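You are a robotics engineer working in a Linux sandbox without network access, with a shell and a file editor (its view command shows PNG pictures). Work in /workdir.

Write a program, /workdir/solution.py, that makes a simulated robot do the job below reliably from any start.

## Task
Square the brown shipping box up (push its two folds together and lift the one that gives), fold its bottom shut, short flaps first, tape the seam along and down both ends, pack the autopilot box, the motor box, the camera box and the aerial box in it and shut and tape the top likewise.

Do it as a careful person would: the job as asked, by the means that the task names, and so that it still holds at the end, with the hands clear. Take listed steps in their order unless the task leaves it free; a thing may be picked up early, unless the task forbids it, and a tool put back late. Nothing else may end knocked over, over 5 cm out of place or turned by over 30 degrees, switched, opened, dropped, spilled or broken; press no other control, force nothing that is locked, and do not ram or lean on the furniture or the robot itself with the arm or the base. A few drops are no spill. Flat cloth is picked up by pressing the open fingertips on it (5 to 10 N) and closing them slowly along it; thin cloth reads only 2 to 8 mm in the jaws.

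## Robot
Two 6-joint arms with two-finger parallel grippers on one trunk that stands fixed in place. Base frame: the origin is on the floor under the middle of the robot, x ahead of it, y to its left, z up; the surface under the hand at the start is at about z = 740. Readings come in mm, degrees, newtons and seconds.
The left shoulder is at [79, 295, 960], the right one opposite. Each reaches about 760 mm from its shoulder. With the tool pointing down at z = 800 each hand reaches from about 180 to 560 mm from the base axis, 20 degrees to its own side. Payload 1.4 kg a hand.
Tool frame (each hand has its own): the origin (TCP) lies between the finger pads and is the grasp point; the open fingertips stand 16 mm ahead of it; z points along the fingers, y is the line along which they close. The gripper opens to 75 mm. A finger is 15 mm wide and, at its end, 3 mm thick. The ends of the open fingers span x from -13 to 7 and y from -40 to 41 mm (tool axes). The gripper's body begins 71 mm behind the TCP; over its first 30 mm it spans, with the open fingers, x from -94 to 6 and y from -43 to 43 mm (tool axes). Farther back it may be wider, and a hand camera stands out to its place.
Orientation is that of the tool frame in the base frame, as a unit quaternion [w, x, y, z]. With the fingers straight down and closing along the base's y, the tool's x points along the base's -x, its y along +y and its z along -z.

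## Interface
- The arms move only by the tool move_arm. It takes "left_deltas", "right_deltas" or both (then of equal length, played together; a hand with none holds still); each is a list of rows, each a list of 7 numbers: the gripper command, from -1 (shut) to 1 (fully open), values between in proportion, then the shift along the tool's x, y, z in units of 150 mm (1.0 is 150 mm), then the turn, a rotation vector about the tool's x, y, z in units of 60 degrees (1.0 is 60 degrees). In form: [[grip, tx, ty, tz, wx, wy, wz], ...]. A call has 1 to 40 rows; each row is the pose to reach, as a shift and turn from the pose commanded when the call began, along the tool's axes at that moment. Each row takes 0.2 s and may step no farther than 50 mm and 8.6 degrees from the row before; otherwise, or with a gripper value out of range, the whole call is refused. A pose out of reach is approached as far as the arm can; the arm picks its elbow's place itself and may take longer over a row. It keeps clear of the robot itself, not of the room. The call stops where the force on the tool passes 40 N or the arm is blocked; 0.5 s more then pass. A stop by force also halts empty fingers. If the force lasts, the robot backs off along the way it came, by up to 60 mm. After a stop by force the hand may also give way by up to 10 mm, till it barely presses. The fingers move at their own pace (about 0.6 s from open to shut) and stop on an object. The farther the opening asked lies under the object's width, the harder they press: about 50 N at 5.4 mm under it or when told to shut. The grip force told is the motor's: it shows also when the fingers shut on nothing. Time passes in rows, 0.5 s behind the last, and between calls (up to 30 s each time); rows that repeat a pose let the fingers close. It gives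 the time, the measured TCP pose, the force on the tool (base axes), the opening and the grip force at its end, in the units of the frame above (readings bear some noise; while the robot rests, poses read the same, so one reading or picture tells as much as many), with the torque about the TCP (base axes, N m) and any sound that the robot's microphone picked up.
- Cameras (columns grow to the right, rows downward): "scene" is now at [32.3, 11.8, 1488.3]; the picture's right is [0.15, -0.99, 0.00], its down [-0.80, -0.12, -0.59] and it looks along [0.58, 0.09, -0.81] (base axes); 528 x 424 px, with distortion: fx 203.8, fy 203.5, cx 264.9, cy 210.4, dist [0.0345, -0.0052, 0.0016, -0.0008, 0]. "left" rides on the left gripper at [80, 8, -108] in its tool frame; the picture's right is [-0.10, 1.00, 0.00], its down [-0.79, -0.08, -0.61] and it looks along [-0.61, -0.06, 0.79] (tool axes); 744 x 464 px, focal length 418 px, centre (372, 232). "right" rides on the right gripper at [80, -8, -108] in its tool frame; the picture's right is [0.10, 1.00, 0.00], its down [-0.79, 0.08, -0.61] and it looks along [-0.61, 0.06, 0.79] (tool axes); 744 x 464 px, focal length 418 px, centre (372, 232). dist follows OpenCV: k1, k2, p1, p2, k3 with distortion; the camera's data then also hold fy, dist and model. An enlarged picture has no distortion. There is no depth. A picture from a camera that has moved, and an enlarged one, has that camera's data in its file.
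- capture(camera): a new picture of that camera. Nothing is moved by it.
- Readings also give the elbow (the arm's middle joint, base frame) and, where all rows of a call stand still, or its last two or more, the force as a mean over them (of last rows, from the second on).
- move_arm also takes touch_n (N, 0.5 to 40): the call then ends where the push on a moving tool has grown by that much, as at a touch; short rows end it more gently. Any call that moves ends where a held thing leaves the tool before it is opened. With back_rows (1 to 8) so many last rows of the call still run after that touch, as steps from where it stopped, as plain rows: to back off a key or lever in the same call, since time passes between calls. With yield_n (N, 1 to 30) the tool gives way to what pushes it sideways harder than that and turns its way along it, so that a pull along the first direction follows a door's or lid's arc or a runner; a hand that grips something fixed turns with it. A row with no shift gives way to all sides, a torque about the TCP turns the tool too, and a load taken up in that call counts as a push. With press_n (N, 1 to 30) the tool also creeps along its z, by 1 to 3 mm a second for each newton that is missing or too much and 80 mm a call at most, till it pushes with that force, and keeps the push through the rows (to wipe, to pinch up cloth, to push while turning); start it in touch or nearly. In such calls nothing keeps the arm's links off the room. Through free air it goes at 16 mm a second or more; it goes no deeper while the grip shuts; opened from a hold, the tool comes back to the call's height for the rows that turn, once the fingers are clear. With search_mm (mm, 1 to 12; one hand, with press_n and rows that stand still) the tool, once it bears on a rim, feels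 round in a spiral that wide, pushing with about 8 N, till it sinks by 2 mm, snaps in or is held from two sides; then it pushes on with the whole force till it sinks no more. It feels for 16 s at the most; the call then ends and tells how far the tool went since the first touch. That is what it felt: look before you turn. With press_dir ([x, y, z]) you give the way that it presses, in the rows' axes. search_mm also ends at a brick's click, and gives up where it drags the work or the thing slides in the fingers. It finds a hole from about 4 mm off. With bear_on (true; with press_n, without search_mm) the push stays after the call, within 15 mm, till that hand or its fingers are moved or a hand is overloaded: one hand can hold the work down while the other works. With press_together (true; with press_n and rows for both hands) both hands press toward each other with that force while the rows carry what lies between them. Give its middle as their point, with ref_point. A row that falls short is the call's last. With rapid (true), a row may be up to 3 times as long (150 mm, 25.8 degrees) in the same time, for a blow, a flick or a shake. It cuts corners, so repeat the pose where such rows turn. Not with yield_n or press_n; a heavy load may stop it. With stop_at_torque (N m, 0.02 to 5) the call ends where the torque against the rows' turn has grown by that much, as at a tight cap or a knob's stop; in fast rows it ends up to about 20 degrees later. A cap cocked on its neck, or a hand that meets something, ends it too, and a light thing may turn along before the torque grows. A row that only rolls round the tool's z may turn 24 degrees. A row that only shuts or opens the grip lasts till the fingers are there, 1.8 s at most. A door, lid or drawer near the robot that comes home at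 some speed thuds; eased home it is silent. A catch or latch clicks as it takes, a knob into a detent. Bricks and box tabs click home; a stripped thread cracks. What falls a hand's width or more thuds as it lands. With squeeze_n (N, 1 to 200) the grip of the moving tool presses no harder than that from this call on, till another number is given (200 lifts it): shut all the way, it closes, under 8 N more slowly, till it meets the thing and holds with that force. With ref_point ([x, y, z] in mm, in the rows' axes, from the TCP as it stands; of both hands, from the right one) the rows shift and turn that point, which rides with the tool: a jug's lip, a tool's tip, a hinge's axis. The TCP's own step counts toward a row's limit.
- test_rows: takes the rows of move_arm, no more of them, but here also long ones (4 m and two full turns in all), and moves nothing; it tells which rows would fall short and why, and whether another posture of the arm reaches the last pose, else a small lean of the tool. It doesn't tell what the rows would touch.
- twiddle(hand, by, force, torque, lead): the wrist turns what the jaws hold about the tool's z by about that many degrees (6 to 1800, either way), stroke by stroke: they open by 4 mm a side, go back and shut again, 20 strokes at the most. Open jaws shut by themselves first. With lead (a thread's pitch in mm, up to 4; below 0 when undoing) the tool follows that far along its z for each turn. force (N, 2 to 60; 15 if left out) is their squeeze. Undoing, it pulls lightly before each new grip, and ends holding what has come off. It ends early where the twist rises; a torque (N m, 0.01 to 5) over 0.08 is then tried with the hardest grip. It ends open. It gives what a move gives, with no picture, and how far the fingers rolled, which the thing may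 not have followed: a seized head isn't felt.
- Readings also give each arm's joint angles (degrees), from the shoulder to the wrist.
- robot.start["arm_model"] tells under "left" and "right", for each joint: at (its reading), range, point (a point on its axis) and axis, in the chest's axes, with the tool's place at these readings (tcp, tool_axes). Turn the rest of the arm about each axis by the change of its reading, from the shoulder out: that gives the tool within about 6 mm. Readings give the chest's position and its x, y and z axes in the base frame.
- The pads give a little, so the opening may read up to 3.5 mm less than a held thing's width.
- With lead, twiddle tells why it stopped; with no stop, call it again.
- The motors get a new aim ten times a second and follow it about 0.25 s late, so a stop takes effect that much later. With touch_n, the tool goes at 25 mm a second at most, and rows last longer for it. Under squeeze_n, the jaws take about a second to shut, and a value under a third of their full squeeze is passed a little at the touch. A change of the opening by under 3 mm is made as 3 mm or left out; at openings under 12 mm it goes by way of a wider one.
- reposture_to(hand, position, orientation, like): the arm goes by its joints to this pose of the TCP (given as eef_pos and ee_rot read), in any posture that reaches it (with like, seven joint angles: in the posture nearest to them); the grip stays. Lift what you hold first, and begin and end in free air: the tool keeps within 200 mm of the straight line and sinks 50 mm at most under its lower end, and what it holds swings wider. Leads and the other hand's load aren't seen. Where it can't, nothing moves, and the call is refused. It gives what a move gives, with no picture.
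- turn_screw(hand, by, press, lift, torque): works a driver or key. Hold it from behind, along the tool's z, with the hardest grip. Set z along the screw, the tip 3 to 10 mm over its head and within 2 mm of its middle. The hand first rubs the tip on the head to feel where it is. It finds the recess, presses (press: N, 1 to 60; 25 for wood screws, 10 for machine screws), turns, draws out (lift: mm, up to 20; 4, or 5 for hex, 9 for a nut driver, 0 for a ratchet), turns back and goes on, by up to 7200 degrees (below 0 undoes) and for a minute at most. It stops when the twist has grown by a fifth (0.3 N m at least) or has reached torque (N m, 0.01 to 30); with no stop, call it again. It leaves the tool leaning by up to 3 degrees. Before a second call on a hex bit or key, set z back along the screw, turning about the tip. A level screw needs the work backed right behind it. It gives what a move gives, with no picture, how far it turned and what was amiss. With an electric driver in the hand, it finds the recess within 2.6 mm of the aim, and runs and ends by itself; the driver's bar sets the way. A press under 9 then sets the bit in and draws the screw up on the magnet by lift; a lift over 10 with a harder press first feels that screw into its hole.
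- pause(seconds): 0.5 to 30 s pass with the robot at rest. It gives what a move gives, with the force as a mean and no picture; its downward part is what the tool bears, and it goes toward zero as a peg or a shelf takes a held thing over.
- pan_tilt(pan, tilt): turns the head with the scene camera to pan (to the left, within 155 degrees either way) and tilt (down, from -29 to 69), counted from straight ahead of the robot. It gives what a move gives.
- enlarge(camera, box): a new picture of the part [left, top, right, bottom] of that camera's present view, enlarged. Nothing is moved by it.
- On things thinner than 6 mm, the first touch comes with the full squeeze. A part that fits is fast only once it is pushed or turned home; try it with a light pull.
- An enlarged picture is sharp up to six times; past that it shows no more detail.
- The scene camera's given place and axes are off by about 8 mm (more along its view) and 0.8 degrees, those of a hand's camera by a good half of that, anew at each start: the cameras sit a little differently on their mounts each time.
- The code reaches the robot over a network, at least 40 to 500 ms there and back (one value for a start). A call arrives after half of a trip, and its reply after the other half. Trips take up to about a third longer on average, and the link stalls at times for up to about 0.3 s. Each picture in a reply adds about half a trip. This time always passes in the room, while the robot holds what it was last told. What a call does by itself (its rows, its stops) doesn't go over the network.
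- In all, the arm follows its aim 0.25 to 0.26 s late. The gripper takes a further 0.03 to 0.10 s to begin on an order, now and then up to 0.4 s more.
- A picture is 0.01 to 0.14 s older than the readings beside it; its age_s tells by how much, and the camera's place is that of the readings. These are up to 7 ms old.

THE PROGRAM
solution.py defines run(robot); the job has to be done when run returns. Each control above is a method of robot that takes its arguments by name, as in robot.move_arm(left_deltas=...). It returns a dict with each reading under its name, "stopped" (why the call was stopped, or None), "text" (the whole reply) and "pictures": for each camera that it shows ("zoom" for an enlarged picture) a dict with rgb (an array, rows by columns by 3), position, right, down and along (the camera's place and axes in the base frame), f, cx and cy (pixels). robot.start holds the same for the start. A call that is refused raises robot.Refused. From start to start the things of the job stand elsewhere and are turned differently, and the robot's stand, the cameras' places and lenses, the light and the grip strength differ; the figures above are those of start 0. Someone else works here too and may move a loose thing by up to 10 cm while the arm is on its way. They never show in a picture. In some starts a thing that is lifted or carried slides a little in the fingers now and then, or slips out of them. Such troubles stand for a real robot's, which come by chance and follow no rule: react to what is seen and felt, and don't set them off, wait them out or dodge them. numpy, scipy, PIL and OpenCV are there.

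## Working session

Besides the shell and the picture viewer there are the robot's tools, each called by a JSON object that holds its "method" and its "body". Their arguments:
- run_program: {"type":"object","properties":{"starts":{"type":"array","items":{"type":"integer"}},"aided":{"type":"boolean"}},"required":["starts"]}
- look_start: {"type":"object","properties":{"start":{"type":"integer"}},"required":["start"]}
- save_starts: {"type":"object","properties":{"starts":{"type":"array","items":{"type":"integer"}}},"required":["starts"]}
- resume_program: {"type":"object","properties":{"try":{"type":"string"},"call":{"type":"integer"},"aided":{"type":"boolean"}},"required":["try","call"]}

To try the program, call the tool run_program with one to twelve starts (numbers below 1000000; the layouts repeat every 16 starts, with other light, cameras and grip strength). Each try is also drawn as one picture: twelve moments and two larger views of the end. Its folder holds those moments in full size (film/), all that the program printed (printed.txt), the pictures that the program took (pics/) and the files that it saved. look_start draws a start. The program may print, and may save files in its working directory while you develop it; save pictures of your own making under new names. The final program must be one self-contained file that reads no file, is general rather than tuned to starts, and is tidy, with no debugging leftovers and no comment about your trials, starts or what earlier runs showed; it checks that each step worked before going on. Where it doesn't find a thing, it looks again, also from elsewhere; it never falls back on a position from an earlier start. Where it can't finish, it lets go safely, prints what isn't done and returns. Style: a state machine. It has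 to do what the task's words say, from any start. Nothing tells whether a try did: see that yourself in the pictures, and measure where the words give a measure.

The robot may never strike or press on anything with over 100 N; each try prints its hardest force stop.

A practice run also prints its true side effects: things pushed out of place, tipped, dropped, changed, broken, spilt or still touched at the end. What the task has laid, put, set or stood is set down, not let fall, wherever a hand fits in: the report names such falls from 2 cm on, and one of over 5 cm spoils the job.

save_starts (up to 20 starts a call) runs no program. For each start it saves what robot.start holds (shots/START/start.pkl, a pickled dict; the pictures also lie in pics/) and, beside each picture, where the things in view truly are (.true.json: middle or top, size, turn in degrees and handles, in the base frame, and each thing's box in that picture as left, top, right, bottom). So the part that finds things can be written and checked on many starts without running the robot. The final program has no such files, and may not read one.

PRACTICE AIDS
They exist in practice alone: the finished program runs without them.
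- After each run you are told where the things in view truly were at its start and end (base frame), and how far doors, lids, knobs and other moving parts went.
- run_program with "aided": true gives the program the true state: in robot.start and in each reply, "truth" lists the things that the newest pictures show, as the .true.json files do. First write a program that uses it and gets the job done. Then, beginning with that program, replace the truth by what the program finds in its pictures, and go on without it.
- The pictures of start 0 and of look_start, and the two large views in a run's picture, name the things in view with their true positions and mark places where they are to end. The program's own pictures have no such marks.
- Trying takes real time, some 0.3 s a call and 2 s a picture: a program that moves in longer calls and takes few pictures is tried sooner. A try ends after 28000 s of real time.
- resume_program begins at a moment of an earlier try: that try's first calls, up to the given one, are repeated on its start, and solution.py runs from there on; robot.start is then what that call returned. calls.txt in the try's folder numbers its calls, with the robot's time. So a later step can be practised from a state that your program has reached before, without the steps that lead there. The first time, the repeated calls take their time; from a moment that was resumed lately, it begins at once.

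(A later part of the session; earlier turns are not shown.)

```bash
cd /workdir; wc src/*.py
```

```text
  495  2920 21800 src/a_arm.py
  277  1839 14987 src/b_eye.py
  534  3458 28662 src/c_job.py
  491  2756 24842 src/d_job.py
   78   387  3657 src/e_main.py
 1875 11360 93948 total
```

```bash
cd /workdir; cat src/d_job.py | head -520
```

```text
    # ------------------------------------------------------------ turning the box over

    def stand(self):
        """Pinches both near short flaps of the lying box and turns it a quarter over, so that they point up."""
        rig, foot, skew = self.rig, WALL / 2 + self.box.form[1], 58 * cos(self.box.form[0])
        lying = self.box.place.moved(0, max(0.0, 445 - self.box.place.x))

        def pinch(angle, pitch, grip=SHUT, lift=0.0):
            place = lying.moved(skew, 0).toward(STANDING, angle / 90)
            turn = rz(place.yaw + 90) @ ry(angle)
            middle = place.at(0, 0, foot * sin(angle) + 77 * cos(angle) + lift)
            return {h: Aim(middle + turn @ (-108, 111 * h.side, -13), turn @ lean(0, 90 - pitch), grip) for h in self.hands}

        def entering(v, inward, heading, pitch, up=0.0):
            return {h: point_aim(lying.at(skew - h.side * (111 - inward), v, 57 + up),
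                                 lean(lying.yaw + 90 - heading * h.side, 90 - pitch), gap(50), at=TIP - (0, 25 * h.side, 0))
                    for h in self.hands}

        self.approach(self.box, entering(-139, -45, 45, 38, 25))
        rig.do(entering(-139, -10, 45, 35))
        rig.settle(*self.hands)
        rig.do(Leg(entering(-139, 17, 45, 35), step=20), Leg(entering(-120, 22, 32, 30), step=15),
               Leg(entering(-110, 24, 20, 27), step=15), Leg(pinch(0, 27, gap(50)), step=12))
        rig.settle(*self.hands, tries=1)
        rig.do(Leg(pinch(0, 27), rows=4))
        if not all(1.0 < h.width < 9 for h in self.hands):
            raise Trouble('a short flap was missed')
        half = self.choose((45, 42, 39, 36), lambda angle: [pinch(angle, 27, lift=3)])
        pitch = self.choose((-12, -15, -18, -21), lambda pitch: [pinch(90, pitch, lift=9), pinch(half, pitch, lift=3)])
        rig.do(*(pinch(angle, 27, lift=3) for angle in (15, 30, half)))
        for h in self.hands:
            rig.do(Leg({h: pinch(half, 27, gap(14), 3)[h]}, rows=3), {h: pinch(half, pitch, gap(14), 3)[h]})
            rig.settle(h, tries=1)
            rig.do(Leg({h: Aim(grip=SHUT)}, rows=3))
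        rig.do(*(pinch(angle, pitch, lift=9) for angle in (60, 75, 90)))
        rig.settle(*self.hands, tries=1)
        rig.do(Leg(pinch(90, pitch, lift=-1), step=5), Leg(pinch(90, pitch, gap(30), -1), rows=3),
               {h: aim.back(50) for h, aim in pinch(90, pitch, gap(30)).items()})
        return 'check_stand'

    def check_stand(self):
        """Tells whether the box stands or still lies."""
        self.recognise((carton, (RIM[self.end], 0.0, 0.0, 0.0)), (tube, self.box.form))
        if self.box.shape is tube:
            return 'check_square' if self.end == 'bottom' else 'stand'
        return 'short_flaps' if self.end == 'bottom' else 'pack'

    def turn(self):
        """Turns the shut box between two fingertips till both hands reach its end walls."""
        start = self.find_box()
        if abs(start.yaw + 90) < 37:
            return 'turn_over'
        goal = Place(start.x, start.y, max(start.yaw - 45, -63))

        def tips(share, off, up=0.0):
            place = start.toward(goal, share)
            return {self.left: point_aim(place.at(45, 81 + off, 152 + up), lean(place.yaw, 60, -14)),
                    self.right: point_aim(place.at(-80, -81 - off, 152 + up), lean(place.yaw + 90, 40))}

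        self.approach(self.box, tips(0, 24, 50))
        self.rig.do(tips(0, 20), *(Leg(tips(share, 0), step=12) for share in (0, 0.3, 0.6, 1)), tips(1, 0),
                    tips(1, 20), tips(1, 24, 50))
        self.box.place = goal
        return 'turn'

    def turn_over(self):
        """Lifts the shut box by two fingertips, lets it swing round them, and rolls it on till it stands open end up."""
        rig, start = self.rig, self.box.place.moved(0, -58)
        edge = Place(378, self.packing.y, -90)

        def pins(place, z, force, wide=0.0):
            aims = {}
            for h in self.hands:
                inward = place.R[:, 0] * h.side
                R = place.R @ rx(20 + h.side * np.clip(-90 - place.yaw, -35, 35) / 1.9) @ ry(-33 * h.side) @ rz(90) @ DOWN
                aims[h] = point_aim(place.at(0, 0, z) - inward * (113 + wide), R, SHUT, (inward + UP * 0.05) * force)
            return aims

        def rolling(angle):
            return Leg(pins(edge.moved(0, 157 * cos(angle)), 157 * sin(angle), 8), step=12)

        hanging, end = edge.moved(0, -23), self.packing.moved(0, 58)
        self.approach(self.box, pins(start, 150, 0, 28))
        rig.do(pins(start, 89, 0, 18))
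        rig.settle(*self.hands)
        rig.do(Leg(pins(start, 88, 0), step=10), Leg(pins(start, 88, 8), rows=3))
        if abs(np.linalg.norm(self.left.point() - self.right.point()) - 226) > 28:
            raise Trouble('the fingertips do not hold the box')
        rig.do(*(Leg(pins(start.toward(hanging, share), z, 8), step=10) for share, z in ((0.1, 130), (0.3, 160), (0.5, 178), (1, 178))))
        rig.do(*(rolling(angle) for angle in (98, 85, 72, 59, 46, 33)), Leg(pins(end, 89, 8), step=15), pins(end, 89, 8))
        rig.do(Leg(pins(end, 89, 0), rows=2), Leg(pins(end, 95, 0, 35), step=15))
        self.box.place = self.packing
        return 'check_over'

    def check_over(self):
        """The box has been turned over if it stands and its taped end no longer shows."""
        self.box.form = (RIM['bottom'], 90.0, 90.0, 90.0)
        self.recognise((carton, self.box.form), (tube, (90.0, CARD)))
        if self.box.shape is carton and self.tape_seen() > 0.5:
            return 'turn'
        self.end = 'top'
        if self.box.shape is tube:
            return 'stand'
        self.box.form = (RIM['top'], 0.0, 0.0, 0.0)
        return 'pack'

    def on_flap(self, place, side, angle, spot, tilt, grip, press=0.0):
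        """The left jaws across a long flap that is turned in by an angle, at a spot along it and off its hinge."""
        turn = place.R @ rx(side * angle)
        point = place.at(0, 75 * side, self.box.form[0] - 0.5) + turn @ (spot[0], 0, spot[1])
        return Aim(point, turn @ lean(0, tilt), grip, -UP * press)

    def slide(self, goal):
        """Slides and turns the standing box by its right long flap."""
        h, rig, start = self.left, self.rig, self.box.place

        def pinch(tilt, share, grip, up=0.0):
            return {h: self.on_flap(start.toward(goal, share), -1, self.box.form[2], (-30, 56 + up), tilt, grip)}

        tilt = self.choose((40, 46, 52, 58, 34), lambda tilt: [pinch(tilt, s, SHUT, up) for s in (0, 1) for up in (0, 72)])
        pinch = partial(pinch, tilt)
        self.approach(self.box, pinch(0, gap(50), 62))
        rig.do(Leg(pinch(0, gap(50)), step=20))
        rig.settle(h, tries=2)
        rig.do(Leg(pinch(0, SHUT), rows=4), *(Leg(pinch(share, SHUT, 2), step=15) for share in (0.3, 0.6, 1)), pinch(1, SHUT))
        rig.settle(h, tries=2)
        rig.do(Leg(pinch(1, gap(46)), rows=3), pinch(1, gap(46), 72))
        self.box.place = goal

    def swivel(self):
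        """Brings the box to where both hands can work along its seam."""
        if self.box.form[2] > 80:
            return 'hold'
        if self.find_box().near(self.taping[self.end], 16, 6):
            return 'long_flaps'
        self.slide(self.taping[self.end])
        return 'swivel'

    # ------------------------------------------------------------ folding the flaps

    def short_flaps(self):
        """Pushes both short flaps in at once, far enough that they stay down."""
        rig, place, rim = self.rig, self.find_box((0, 15, 0, 0)), self.box.form[0]
        most, home = (152, STANDING) if self.end == 'bottom' else (145, self.packing)
        if not place.near(home, 42, 14):
            self.slide(home)
            return 'short_flaps'

        def push(angle, share=1.0, off=3.0, radius=59.0):
            aims = {}
            for h in self.hands:
                inward = place.R[:, 0] * h.side
                along, across = inward * sin(angle) + UP * cos(angle), inward * cos(angle) - UP * sin(angle)
                tip = place.at(0, 23, rim - 4) - inward * 108 + along * radius - across * off
                R = lean(bearing(inward), np.interp(angle, [0, 90, 135, 160], [50, 33, 20, 14]), 15 * h.side)
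                aims[h] = point_aim(tip, R, SHUT, across * share * crease(angle) / radius)
            return aims

        self.approach(self.box, push(0, 0, 50, 62))
        rig.do(push(0, 0, 18))
        rig.settle(*self.hands)
        for angle in (0, 18, 36, 54, 72, 92, 112, 133, most):
            rig.do(Leg(push(angle), step=12))
            following = all(np.linalg.norm(h.error()) < 23 for h in self.hands)
            if not following:
                break
            for h in self.hands:
                h.correct(0.4, 2.5)
        else:
            rig.wait(4)
        snap()
        for h in self.hands:
            h.bias = np.zeros(6)
        rig.do(*(push(a, share) for a, share in ((120, 0.5), (90, 0), (50, 0)) if a < angle), push(15, 0, 20, 85))
        self.box.form = (rim, 0.6 * angle, 0.0, 0.0)
        if not following:
            raise Trouble('a short flap does not follow the finger')
        return 'ready_gun' if self.end == 'bottom' else 'swivel'

    def long_flaps(self):
        """Pinches each long flap at its near end and creases it, bearing down so that the box does not tip."""
        h, rig = self.left, self.rig

        def tilted(tilt, angle, grip, back=0.0, press=0.0):
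            aim = self.on_flap(self.box.place, side, angle, (-104, 51), tilt, grip, press)
            return {h: aim.back(back) if back else aim}

        for index, side, tilts in ((2, -1, range(72, 53, -2)), (3, 1, range(80, 57, -2))):
            rest = self.box.form[index]
            ends = (rest, SHUT, 46), (42, SHUT, 46), (74, SHUT)
            pinch = partial(tilted, self.choose(tilts, lambda tilt: [tilted(tilt, *end) for end in ends]))
            self.approach(self.box, pinch(rest, gap(48), 46))
            rig.do(Leg(pinch(rest, gap(48)), step=20))
            rig.settle(h, tries=2)
            rig.do(Leg(pinch(rest, SHUT), rows=4))
            if not 1.0 < h.width < 9:
                raise Trouble('a long flap was missed')
            rig.do(*(pinch(angle, SHUT, press=8) for angle in np.linspace(rest, 74, 4)))
            rig.wait(4)
            snap()
            creased = h.width > 1.0 and h.error()[2] < 28
            rig.do(pinch(42, SHUT, press=6), Leg(pinch(42, SHUT), rows=2), Leg(pinch(42, gap(19)), rows=3), pinch(42, gap(19), 46))
            self.box.form = self.box.form[:index] + (42.0 if creased else 20.0,) + self.box.form[index + 1:]
            if not creased:
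                raise Trouble('a long flap was not creased')
        return 'hold'

    def hold(self):
        """Presses both long flaps shut under the spread fingers of the left hand."""
        h, rig, place, rim = self.left, self.rig, self.find_box(), self.box.form[0]
        if self.box.form[2] > 80 and self.tape_seen() < 0.25:
            self.box.form = (rim, 90.0, 50.0, 50.0)
            place = self.find_box()

        def press(z, opening, force):
            return {h: point_aim(place.at(-56, 0, rim + 1.5 + z), lean(place.yaw, 40), gap(opening), -UP * force)}

        self.approach(self.box, press(90, 75, 0))
        rig.do(press(55, 75, 0))
        rig.settle(h)
        rig.do(Leg(press(38, 75, 5), step=10), Leg(press(24, 58, 12), step=7), Leg(press(3, 46, 18), step=7),
               Leg(press(3, 46, 18), rows=3))
        if abs(h.error()[2]) > 14:
            raise Trouble('the long flaps do not shut')
        self.box.form = (rim, 90.0, 90.0, 90.0)
        self.glance(self.box)
        return 'tape'

    # ------------------------------------------------------------ the tape gun

    def gun_grasp(self, taping):
        """The jaws on the handle, in the gun's axes: turned for taping, or as it can be taken where it first lies."""
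        if taping:
            return lean(0, 12) @ rz(180)
        home = self.gun_home
        reaches = [tilt for tilt in (25, 31) if self.right.leeway(Aim(home.at(*HANDLE + UP * 75), lean(home.yaw, tilt))) > 8]
        return lean(0, min(reaches + [37]))

    def gun_aim(self, place, grip):
        return Aim(place.at(*HANDLE + UP * GUN_MIDDLE), place.R @ self.gun_jaws, grip)

    def take_gun(self, taping):
        h, rig, axes = self.right, self.rig, self.gun_grasp(taping)
        self.park(h)
        self.gun_jaws = axes
        down = self.gun_aim(self.locate(self.gun), gap(60))
        self.approach(self.gun, {h: down.back(60)})
        rig.settle(h)
        rig.do(Leg({h: down}, step=18))
        rig.settle(h, tries=2)
        if h.error()[2] < 9:
            rig.do(Leg({h: Aim(grip=SHUT)}, rows=4))
        if not 16 < h.width < 28:
            rig.do(Leg({h: Aim(grip=gap(60))}, rows=3), {h: down.back(60)})
            raise Trouble('the tape gun was missed')
        parts = vec([*ROLL, 50], [*ROLLER, 20], [105, -30, 0, 30], [-140, -17, 0, 20], [-95, -17, 0, 20])
        h.bear(5.5, vec(55, 17, 0) @ axes, np.c_[(parts[:, :3] - HANDLE) @ axes, parts[:, 3]])
        self.held = self.gun
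        rig.do(Leg({h: down.shifted(UP * 40, SHUT)}, rows=3))

    def leave_gun(self, place):
        h, rig = self.right, self.rig
        down = self.gun_aim(place, SHUT)
        self.travel({h: down.shifted(UP * 40)})
        rig.settle(h, tries=1)
        rig.do(Leg({h: down}, step=8))
        h.bear()
        self.gun.place, self.held = place, None
        rig.do(Leg({h: down}, rows=2), Leg({h: Aim(grip=gap(60))}, rows=3), {h: down.back(70, gap(60))})
        self.stand_aside(h)

    def gun_rest(self):
        """Where the gun waits, turned so that it can be taken for taping."""
        return Place(460, -480, 55).moved(*-HANDLE[:2])

    def ready_gun(self):
        self.park(self.right)
        if self.locate(self.gun).near(self.gun_rest(), 40, 14):
            return 'swivel'
        self.take_gun(False)
        self.leave_gun(self.gun_rest())
        return 'ready_gun'

    def stow_gun(self):
        self.park(self.right)
        if self.locate(self.gun).near(self.gun_home, 25, 12):
            return 'finish'
        self.take_gun(False)
        self.leave_gun(self.gun_home)
        return 'stow_gun'

    # ------------------------------------------------------------ taping

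    def roller_aim(self, spot, pitch, push=(0, 0, 0)):
        """The gun's roller at a spot, counted from the middle of the box's top, the gun pitched down by an angle."""
        place = self.box.place
        point = place.at(*spot + vec(0, self.drift + self.steer, self.box.form[0] + 1.5))
        aim = point_aim(point, place.R @ ry(pitch) @ rx(90) @ HUNG, SHUT, place.R @ push, self.roller)
        return {self.right: aim, **self.pinning(push[0])}

    def pinning(self, against=0.0):
        """The aim of the left fingertip, if it pins the box against a push of the roller."""
        return {self.left: self.pin.shifted(0, push=self.box.place.R @ (-0.55 * against, 0, -11))} if self.pin else {}

    def eased(self, h):
        return Leg({**self.pinning(), h: h.aim.shifted(0)}, rows=2)

    def lateness(self, stretch):
        """How much later than thought the roller meets the box. That tells how the gun sits in the hand."""
        h, inward = self.right, self.box.place.R @ stretch.inward
        late = h.error() @ inward
        self.roller, self.yielded = self.roller - h.R.T @ inward * late, self.yielded + late
        if abs(self.yielded) > 45:
            raise Trouble('the roller does not find the box')
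        return late

    def progress(self, stretch):
        spot = self.box.place.local(self.right.point(self.roller)) - UP * (self.box.form[0] + 1.5)
        return (spot - stretch.start) @ stretch.ahead

    def press_roller(self, stretch, along, *before, force=ROLLING):
        """Presses the roller on a spot of a stretch, and tells whether the tape was heard to take."""
        if not self.rig.go(*before, self.roller_aim(*stretch.spot(along), force * stretch.inward)):
            raise Trouble('the tape gun is held up')
        self.rolled = along
        return 'rip' in self.rig.heard

    def set_roller(self, stretch, along):
        """Lifts the roller and presses it on again."""
        h, self.steer = self.right, 0.0
        lifted = h.aim.shifted(-14 * self.box.place.R @ stretch.inward)
        return self.press_roller(stretch, along, self.eased(h), {h: lifted}, Leg(self.roller_aim(*stretch.spot(along, 14)), rows=2),
                                 Leg(self.roller_aim(*stretch.spot(along)), step=8))

    def land(self, stretch):
        """Sets the roller on the start of a stretch, feeling where the box is while the push grows."""
        self.stretch, self.rips, self.ripped_at, self.steer, self.yielded = stretch, 0, -2.0, 0.0, 0.0
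        self.rig.do(self.eased(self.right), self.roller_aim(*stretch.spot(0, 22)))
        self.rig.settle(self.right, tries=2)
        for force in (3, 5.5, ROLLING, ROLLING, ROLLING):
            touch = [Leg(self.roller_aim(*stretch.spot(0)), step=8)] if force == 3 else []
            self.rips += self.press_roller(stretch, 0, *touch, force=force)
            if abs(self.lateness(stretch)) < 4 and force == ROLLING:
                return

    def seek(self, stretch, along):
        """Sets the roller down beside its line till the tape takes, and then nearer to the middle of the tape's bed."""
        first = self.drift
        for k, drift in enumerate((0, 8, 16, -8, 24, -16, 32, -24, 40)[0 if self.rips else 1:]):
            self.drift, spot = first + drift, min(along + k, stretch.length - 3)
            if self.set_roller(stretch, spot):
                self.drift += 11 * np.sign(drift)
                self.rips, self.ripped_at = self.rips + 1 + (drift and self.set_roller(stretch, spot)), spot - 2
                return
            if self.right.error() @ self.box.place.R @ stretch.inward > 14:
                break
        self.drift = first
        raise Trouble('the tape does not take')

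    def roll(self, stretch, rips):
        """Rolls on along a stretch till so many rips of the unwinding tape have been heard on it, or its last one."""
        while self.rips < rips and self.ripped_at < stretch.length - RIP:
            due = min(self.ripped_at + RIP + 8, stretch.length)
            if not self.rips or self.progress(stretch) > due:
                self.seek(stretch, due - 2 if self.rips else 0)
            elif self.rolled > self.progress(stretch) + 38:
                raise Trouble('the roller is stuck')
            else:
                if self.press_roller(stretch, self.rolled + 5):
                    self.rips, self.ripped_at = self.rips + 1, self.progress(stretch)
                error = self.right.error() @ self.box.place.R
                if error @ stretch.inward > 12:
                    return
                self.steer = np.clip(self.steer - 0.3 * (self.steer + error[1]), -12, 12)
                self.lateness(stretch)

    def tape(self):
        """Takes the gun, feels with it for the top of the box, and tapes up the far wall."""
        self.take_gun(True)
        self.roller, self.drift = (ROLLER - HANDLE) @ HUNG, -5.0
        self.travel(self.roller_aim(*BRINK.spot(0, 45)))
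        self.land(BRINK)
        self.rig.do(self.eased(self.right), self.roller_aim(*BRINK.spot(0, 26)), self.roller_aim((152, 0, 30), 85))
        self.rig.snaps = 0
        self.land(FAR_WALL)
        self.drift += 7 * bool(self.rips)
        self.roll(FAR_WALL, 3)
        self.roller = self.roller + GIVE * self.right.R.T @ self.box.place.R @ FAR_WALL.inward
        self.rig.do(self.eased(self.right), self.roller_aim((138, 0, -4), 85), self.roller_aim((132, 0, 34), 85))
        return 'tape_seam'

    def tape_seam(self):
        """Tapes along the seam; the left hand lets go once the tape holds the flaps."""
        left, place = self.left, self.box.place
        self.land(SEAM)
        self.roll(SEAM, 5)
        self.rig.do(self.eased(left), {left: left.aim.shifted(place.R @ (-45, 25, 25))},
                    {left: left.aim.shifted(place.R @ (-125, 135, 75), SHUT)})
        self.stand_aside(left)
        self.roll(SEAM, 12)
        return 'tape_end'

    def tape_end(self):
        """Pins the box, tapes down the near wall, and tips the gun till its blade cuts the tape."""
        left, right, rig, place = self.left, self.right, self.rig, self.box.place
        pin = point_aim(place.at(-30, 38, self.box.form[0] + 1.5), lean(place.yaw - 68, 55) @ rz(-45))
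        rig.do(self.eased(right), {right: right.aim.shifted(place.R @ (-10, 0, 16))}, self.roller_aim((-148, 0, 26), 32),
               self.roller_aim(*NEAR_WALL.spot(0, 32)))
        self.travel({left: pin.shifted(UP * 30)})
        rig.settle(left, tries=1)
        self.pin = pin
        rig.do(Leg({left: pin}, step=10), self.pinning())
        self.land(NEAR_WALL)
        self.roll(NEAR_WALL, 3)
        snap('near')
        whole, spot = not rig.snaps, NEAR_WALL.spot(self.progress(NEAR_WALL) + 3)[0]
        for pitch in (45, 52, 58):
            if not rig.snaps:
                rig.do(self.roller_aim(spot, pitch, (4, 0, 0)))
        rig.do(self.eased(right), self.roller_aim(spot + (-32, 0, 5), 42))
        self.pin = None
        rig.do(Leg({left: pin}, rows=3), {left: pin.shifted(UP * 30)})
        self.stand_aside(left)
        rig.do(self.roller_aim((-152, 0, 45), 50))
        self.stretch = None
        self.leave_gun(self.gun_rest())
        self.find_box()
        if not whole or self.tape_seen() < 0.95:
            raise Trouble('the tape is not whole')
        return 'turn' if self.end == 'bottom' else 'stow_gun'

    def tape_seen(self):
        """The share of the seam that shows the tape's colour."""
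        view = self.look_for(self.box, self.box.solids()[0], 40)
        spots = np.stack(np.meshgrid(np.arange(-100.0, 101, 4), np.arange(-10.0, 11, 4), self.box.form[0] + CARD), -1)[:, :, 0]
        shares = view.sample(view.any('orange'), self.box.place.all(spots)).mean(axis=0)
        log('   taped', ''.join(str(int(s * 9)) for s in shares))
        return np.mean(shares > 0.4)

    # ------------------------------------------------------------ packing

    def pack(self):
        """Puts the next small box in."""
        if not self.loose:
            return 'short_flaps'
        h, rig, item = self.left, self.rig, self.loose[0]
        self.park(h)
        place = self.locate(self.box)
        if not place.near(self.packing, 24, 7):
            self.slide(self.packing)
            return 'pack'
        grasp = self.packing_grasp(item, self.locate(item), self.blocks(item))
        if not grasp:
            if not (self.shift(item, [self.box.block()]) or self.fetch(item)):
                raise Trouble('the %s box cannot be reached' % item.name)
            return 'pack'
        self.pick(item, grasp)
        u, v, tilt, side, along = PACKING[item.name]

        def over(share, up):
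            turn = place.R @ rx(side * share)
            middle = place.at(u - 8 * np.sign(u) * (1 - share), v * share, 2 * CARD + up + item.form[1] / 2 * abs(sin(side * share)))
            turn = rz(-twist) @ turn
            return Aim(middle - shift + turn @ (along, 0, grasp.point[2]), turn @ lean(0, max(tilt, (up - 140) / 3)), SHUT)

        shift, twist = np.zeros(3), 0.0
        self.approach(self.box, {h: over(0.3, 195)})
        rig.settle(h)
        shift, twist = self.sight_held(item, grasp)
        way = [over(0.3, 188), over(0.3, 110), over(0.6, 55), over(1, 15), over(1, -2)]
        down = rig.go(*(Leg({h: aim}, step=step) for aim, step in zip(way, (20, 20, 15, 10, 6))))
        snap('in', ['left'])
        if not grasp.holds(h) or not down or h.error()[2] > 18:
            self.relax()
            rig.go(*(Leg({h: aim}, step=15) for aim in way[::-1] if aim.p[2] > h.aim.p[2] or aim is way[0]))
            raise Trouble('the %s box does not get to the floor' % item.name)
        h.bear()
        self.held, wide = None, gap(grasp.width + 9)
        self.loose.remove(item)
        rig.do(Leg({h: Aim(grip=wide)}, rows=3), Leg({h: over(0.8, 40).shifted(0, wide)}, step=12),
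               Leg({h: over(0.4, 100).shifted(0, gap(20))}, step=20), {h: over(0.3, 190).shifted(0, gap(20))}, squeeze_n=FIRM)
        snap('out', ['left'])
        log('   items', {k[:3]: (np.round(place.local(vec(*t['centre']))), round(wrap(t['yaw'] - place.yaw, 180))) for k, t in DEV['truth'].items() if k.endswith(' box') and abs(t['centre'][1]) < 150})
        return 'pack'

    def finish(self):
        """Takes the hands clear, and makes sure that the tape still holds."""
        self.park()
        self.locate(self.box)
        return None if self.tape_seen() > 0.9 else 'ready_gun'
```

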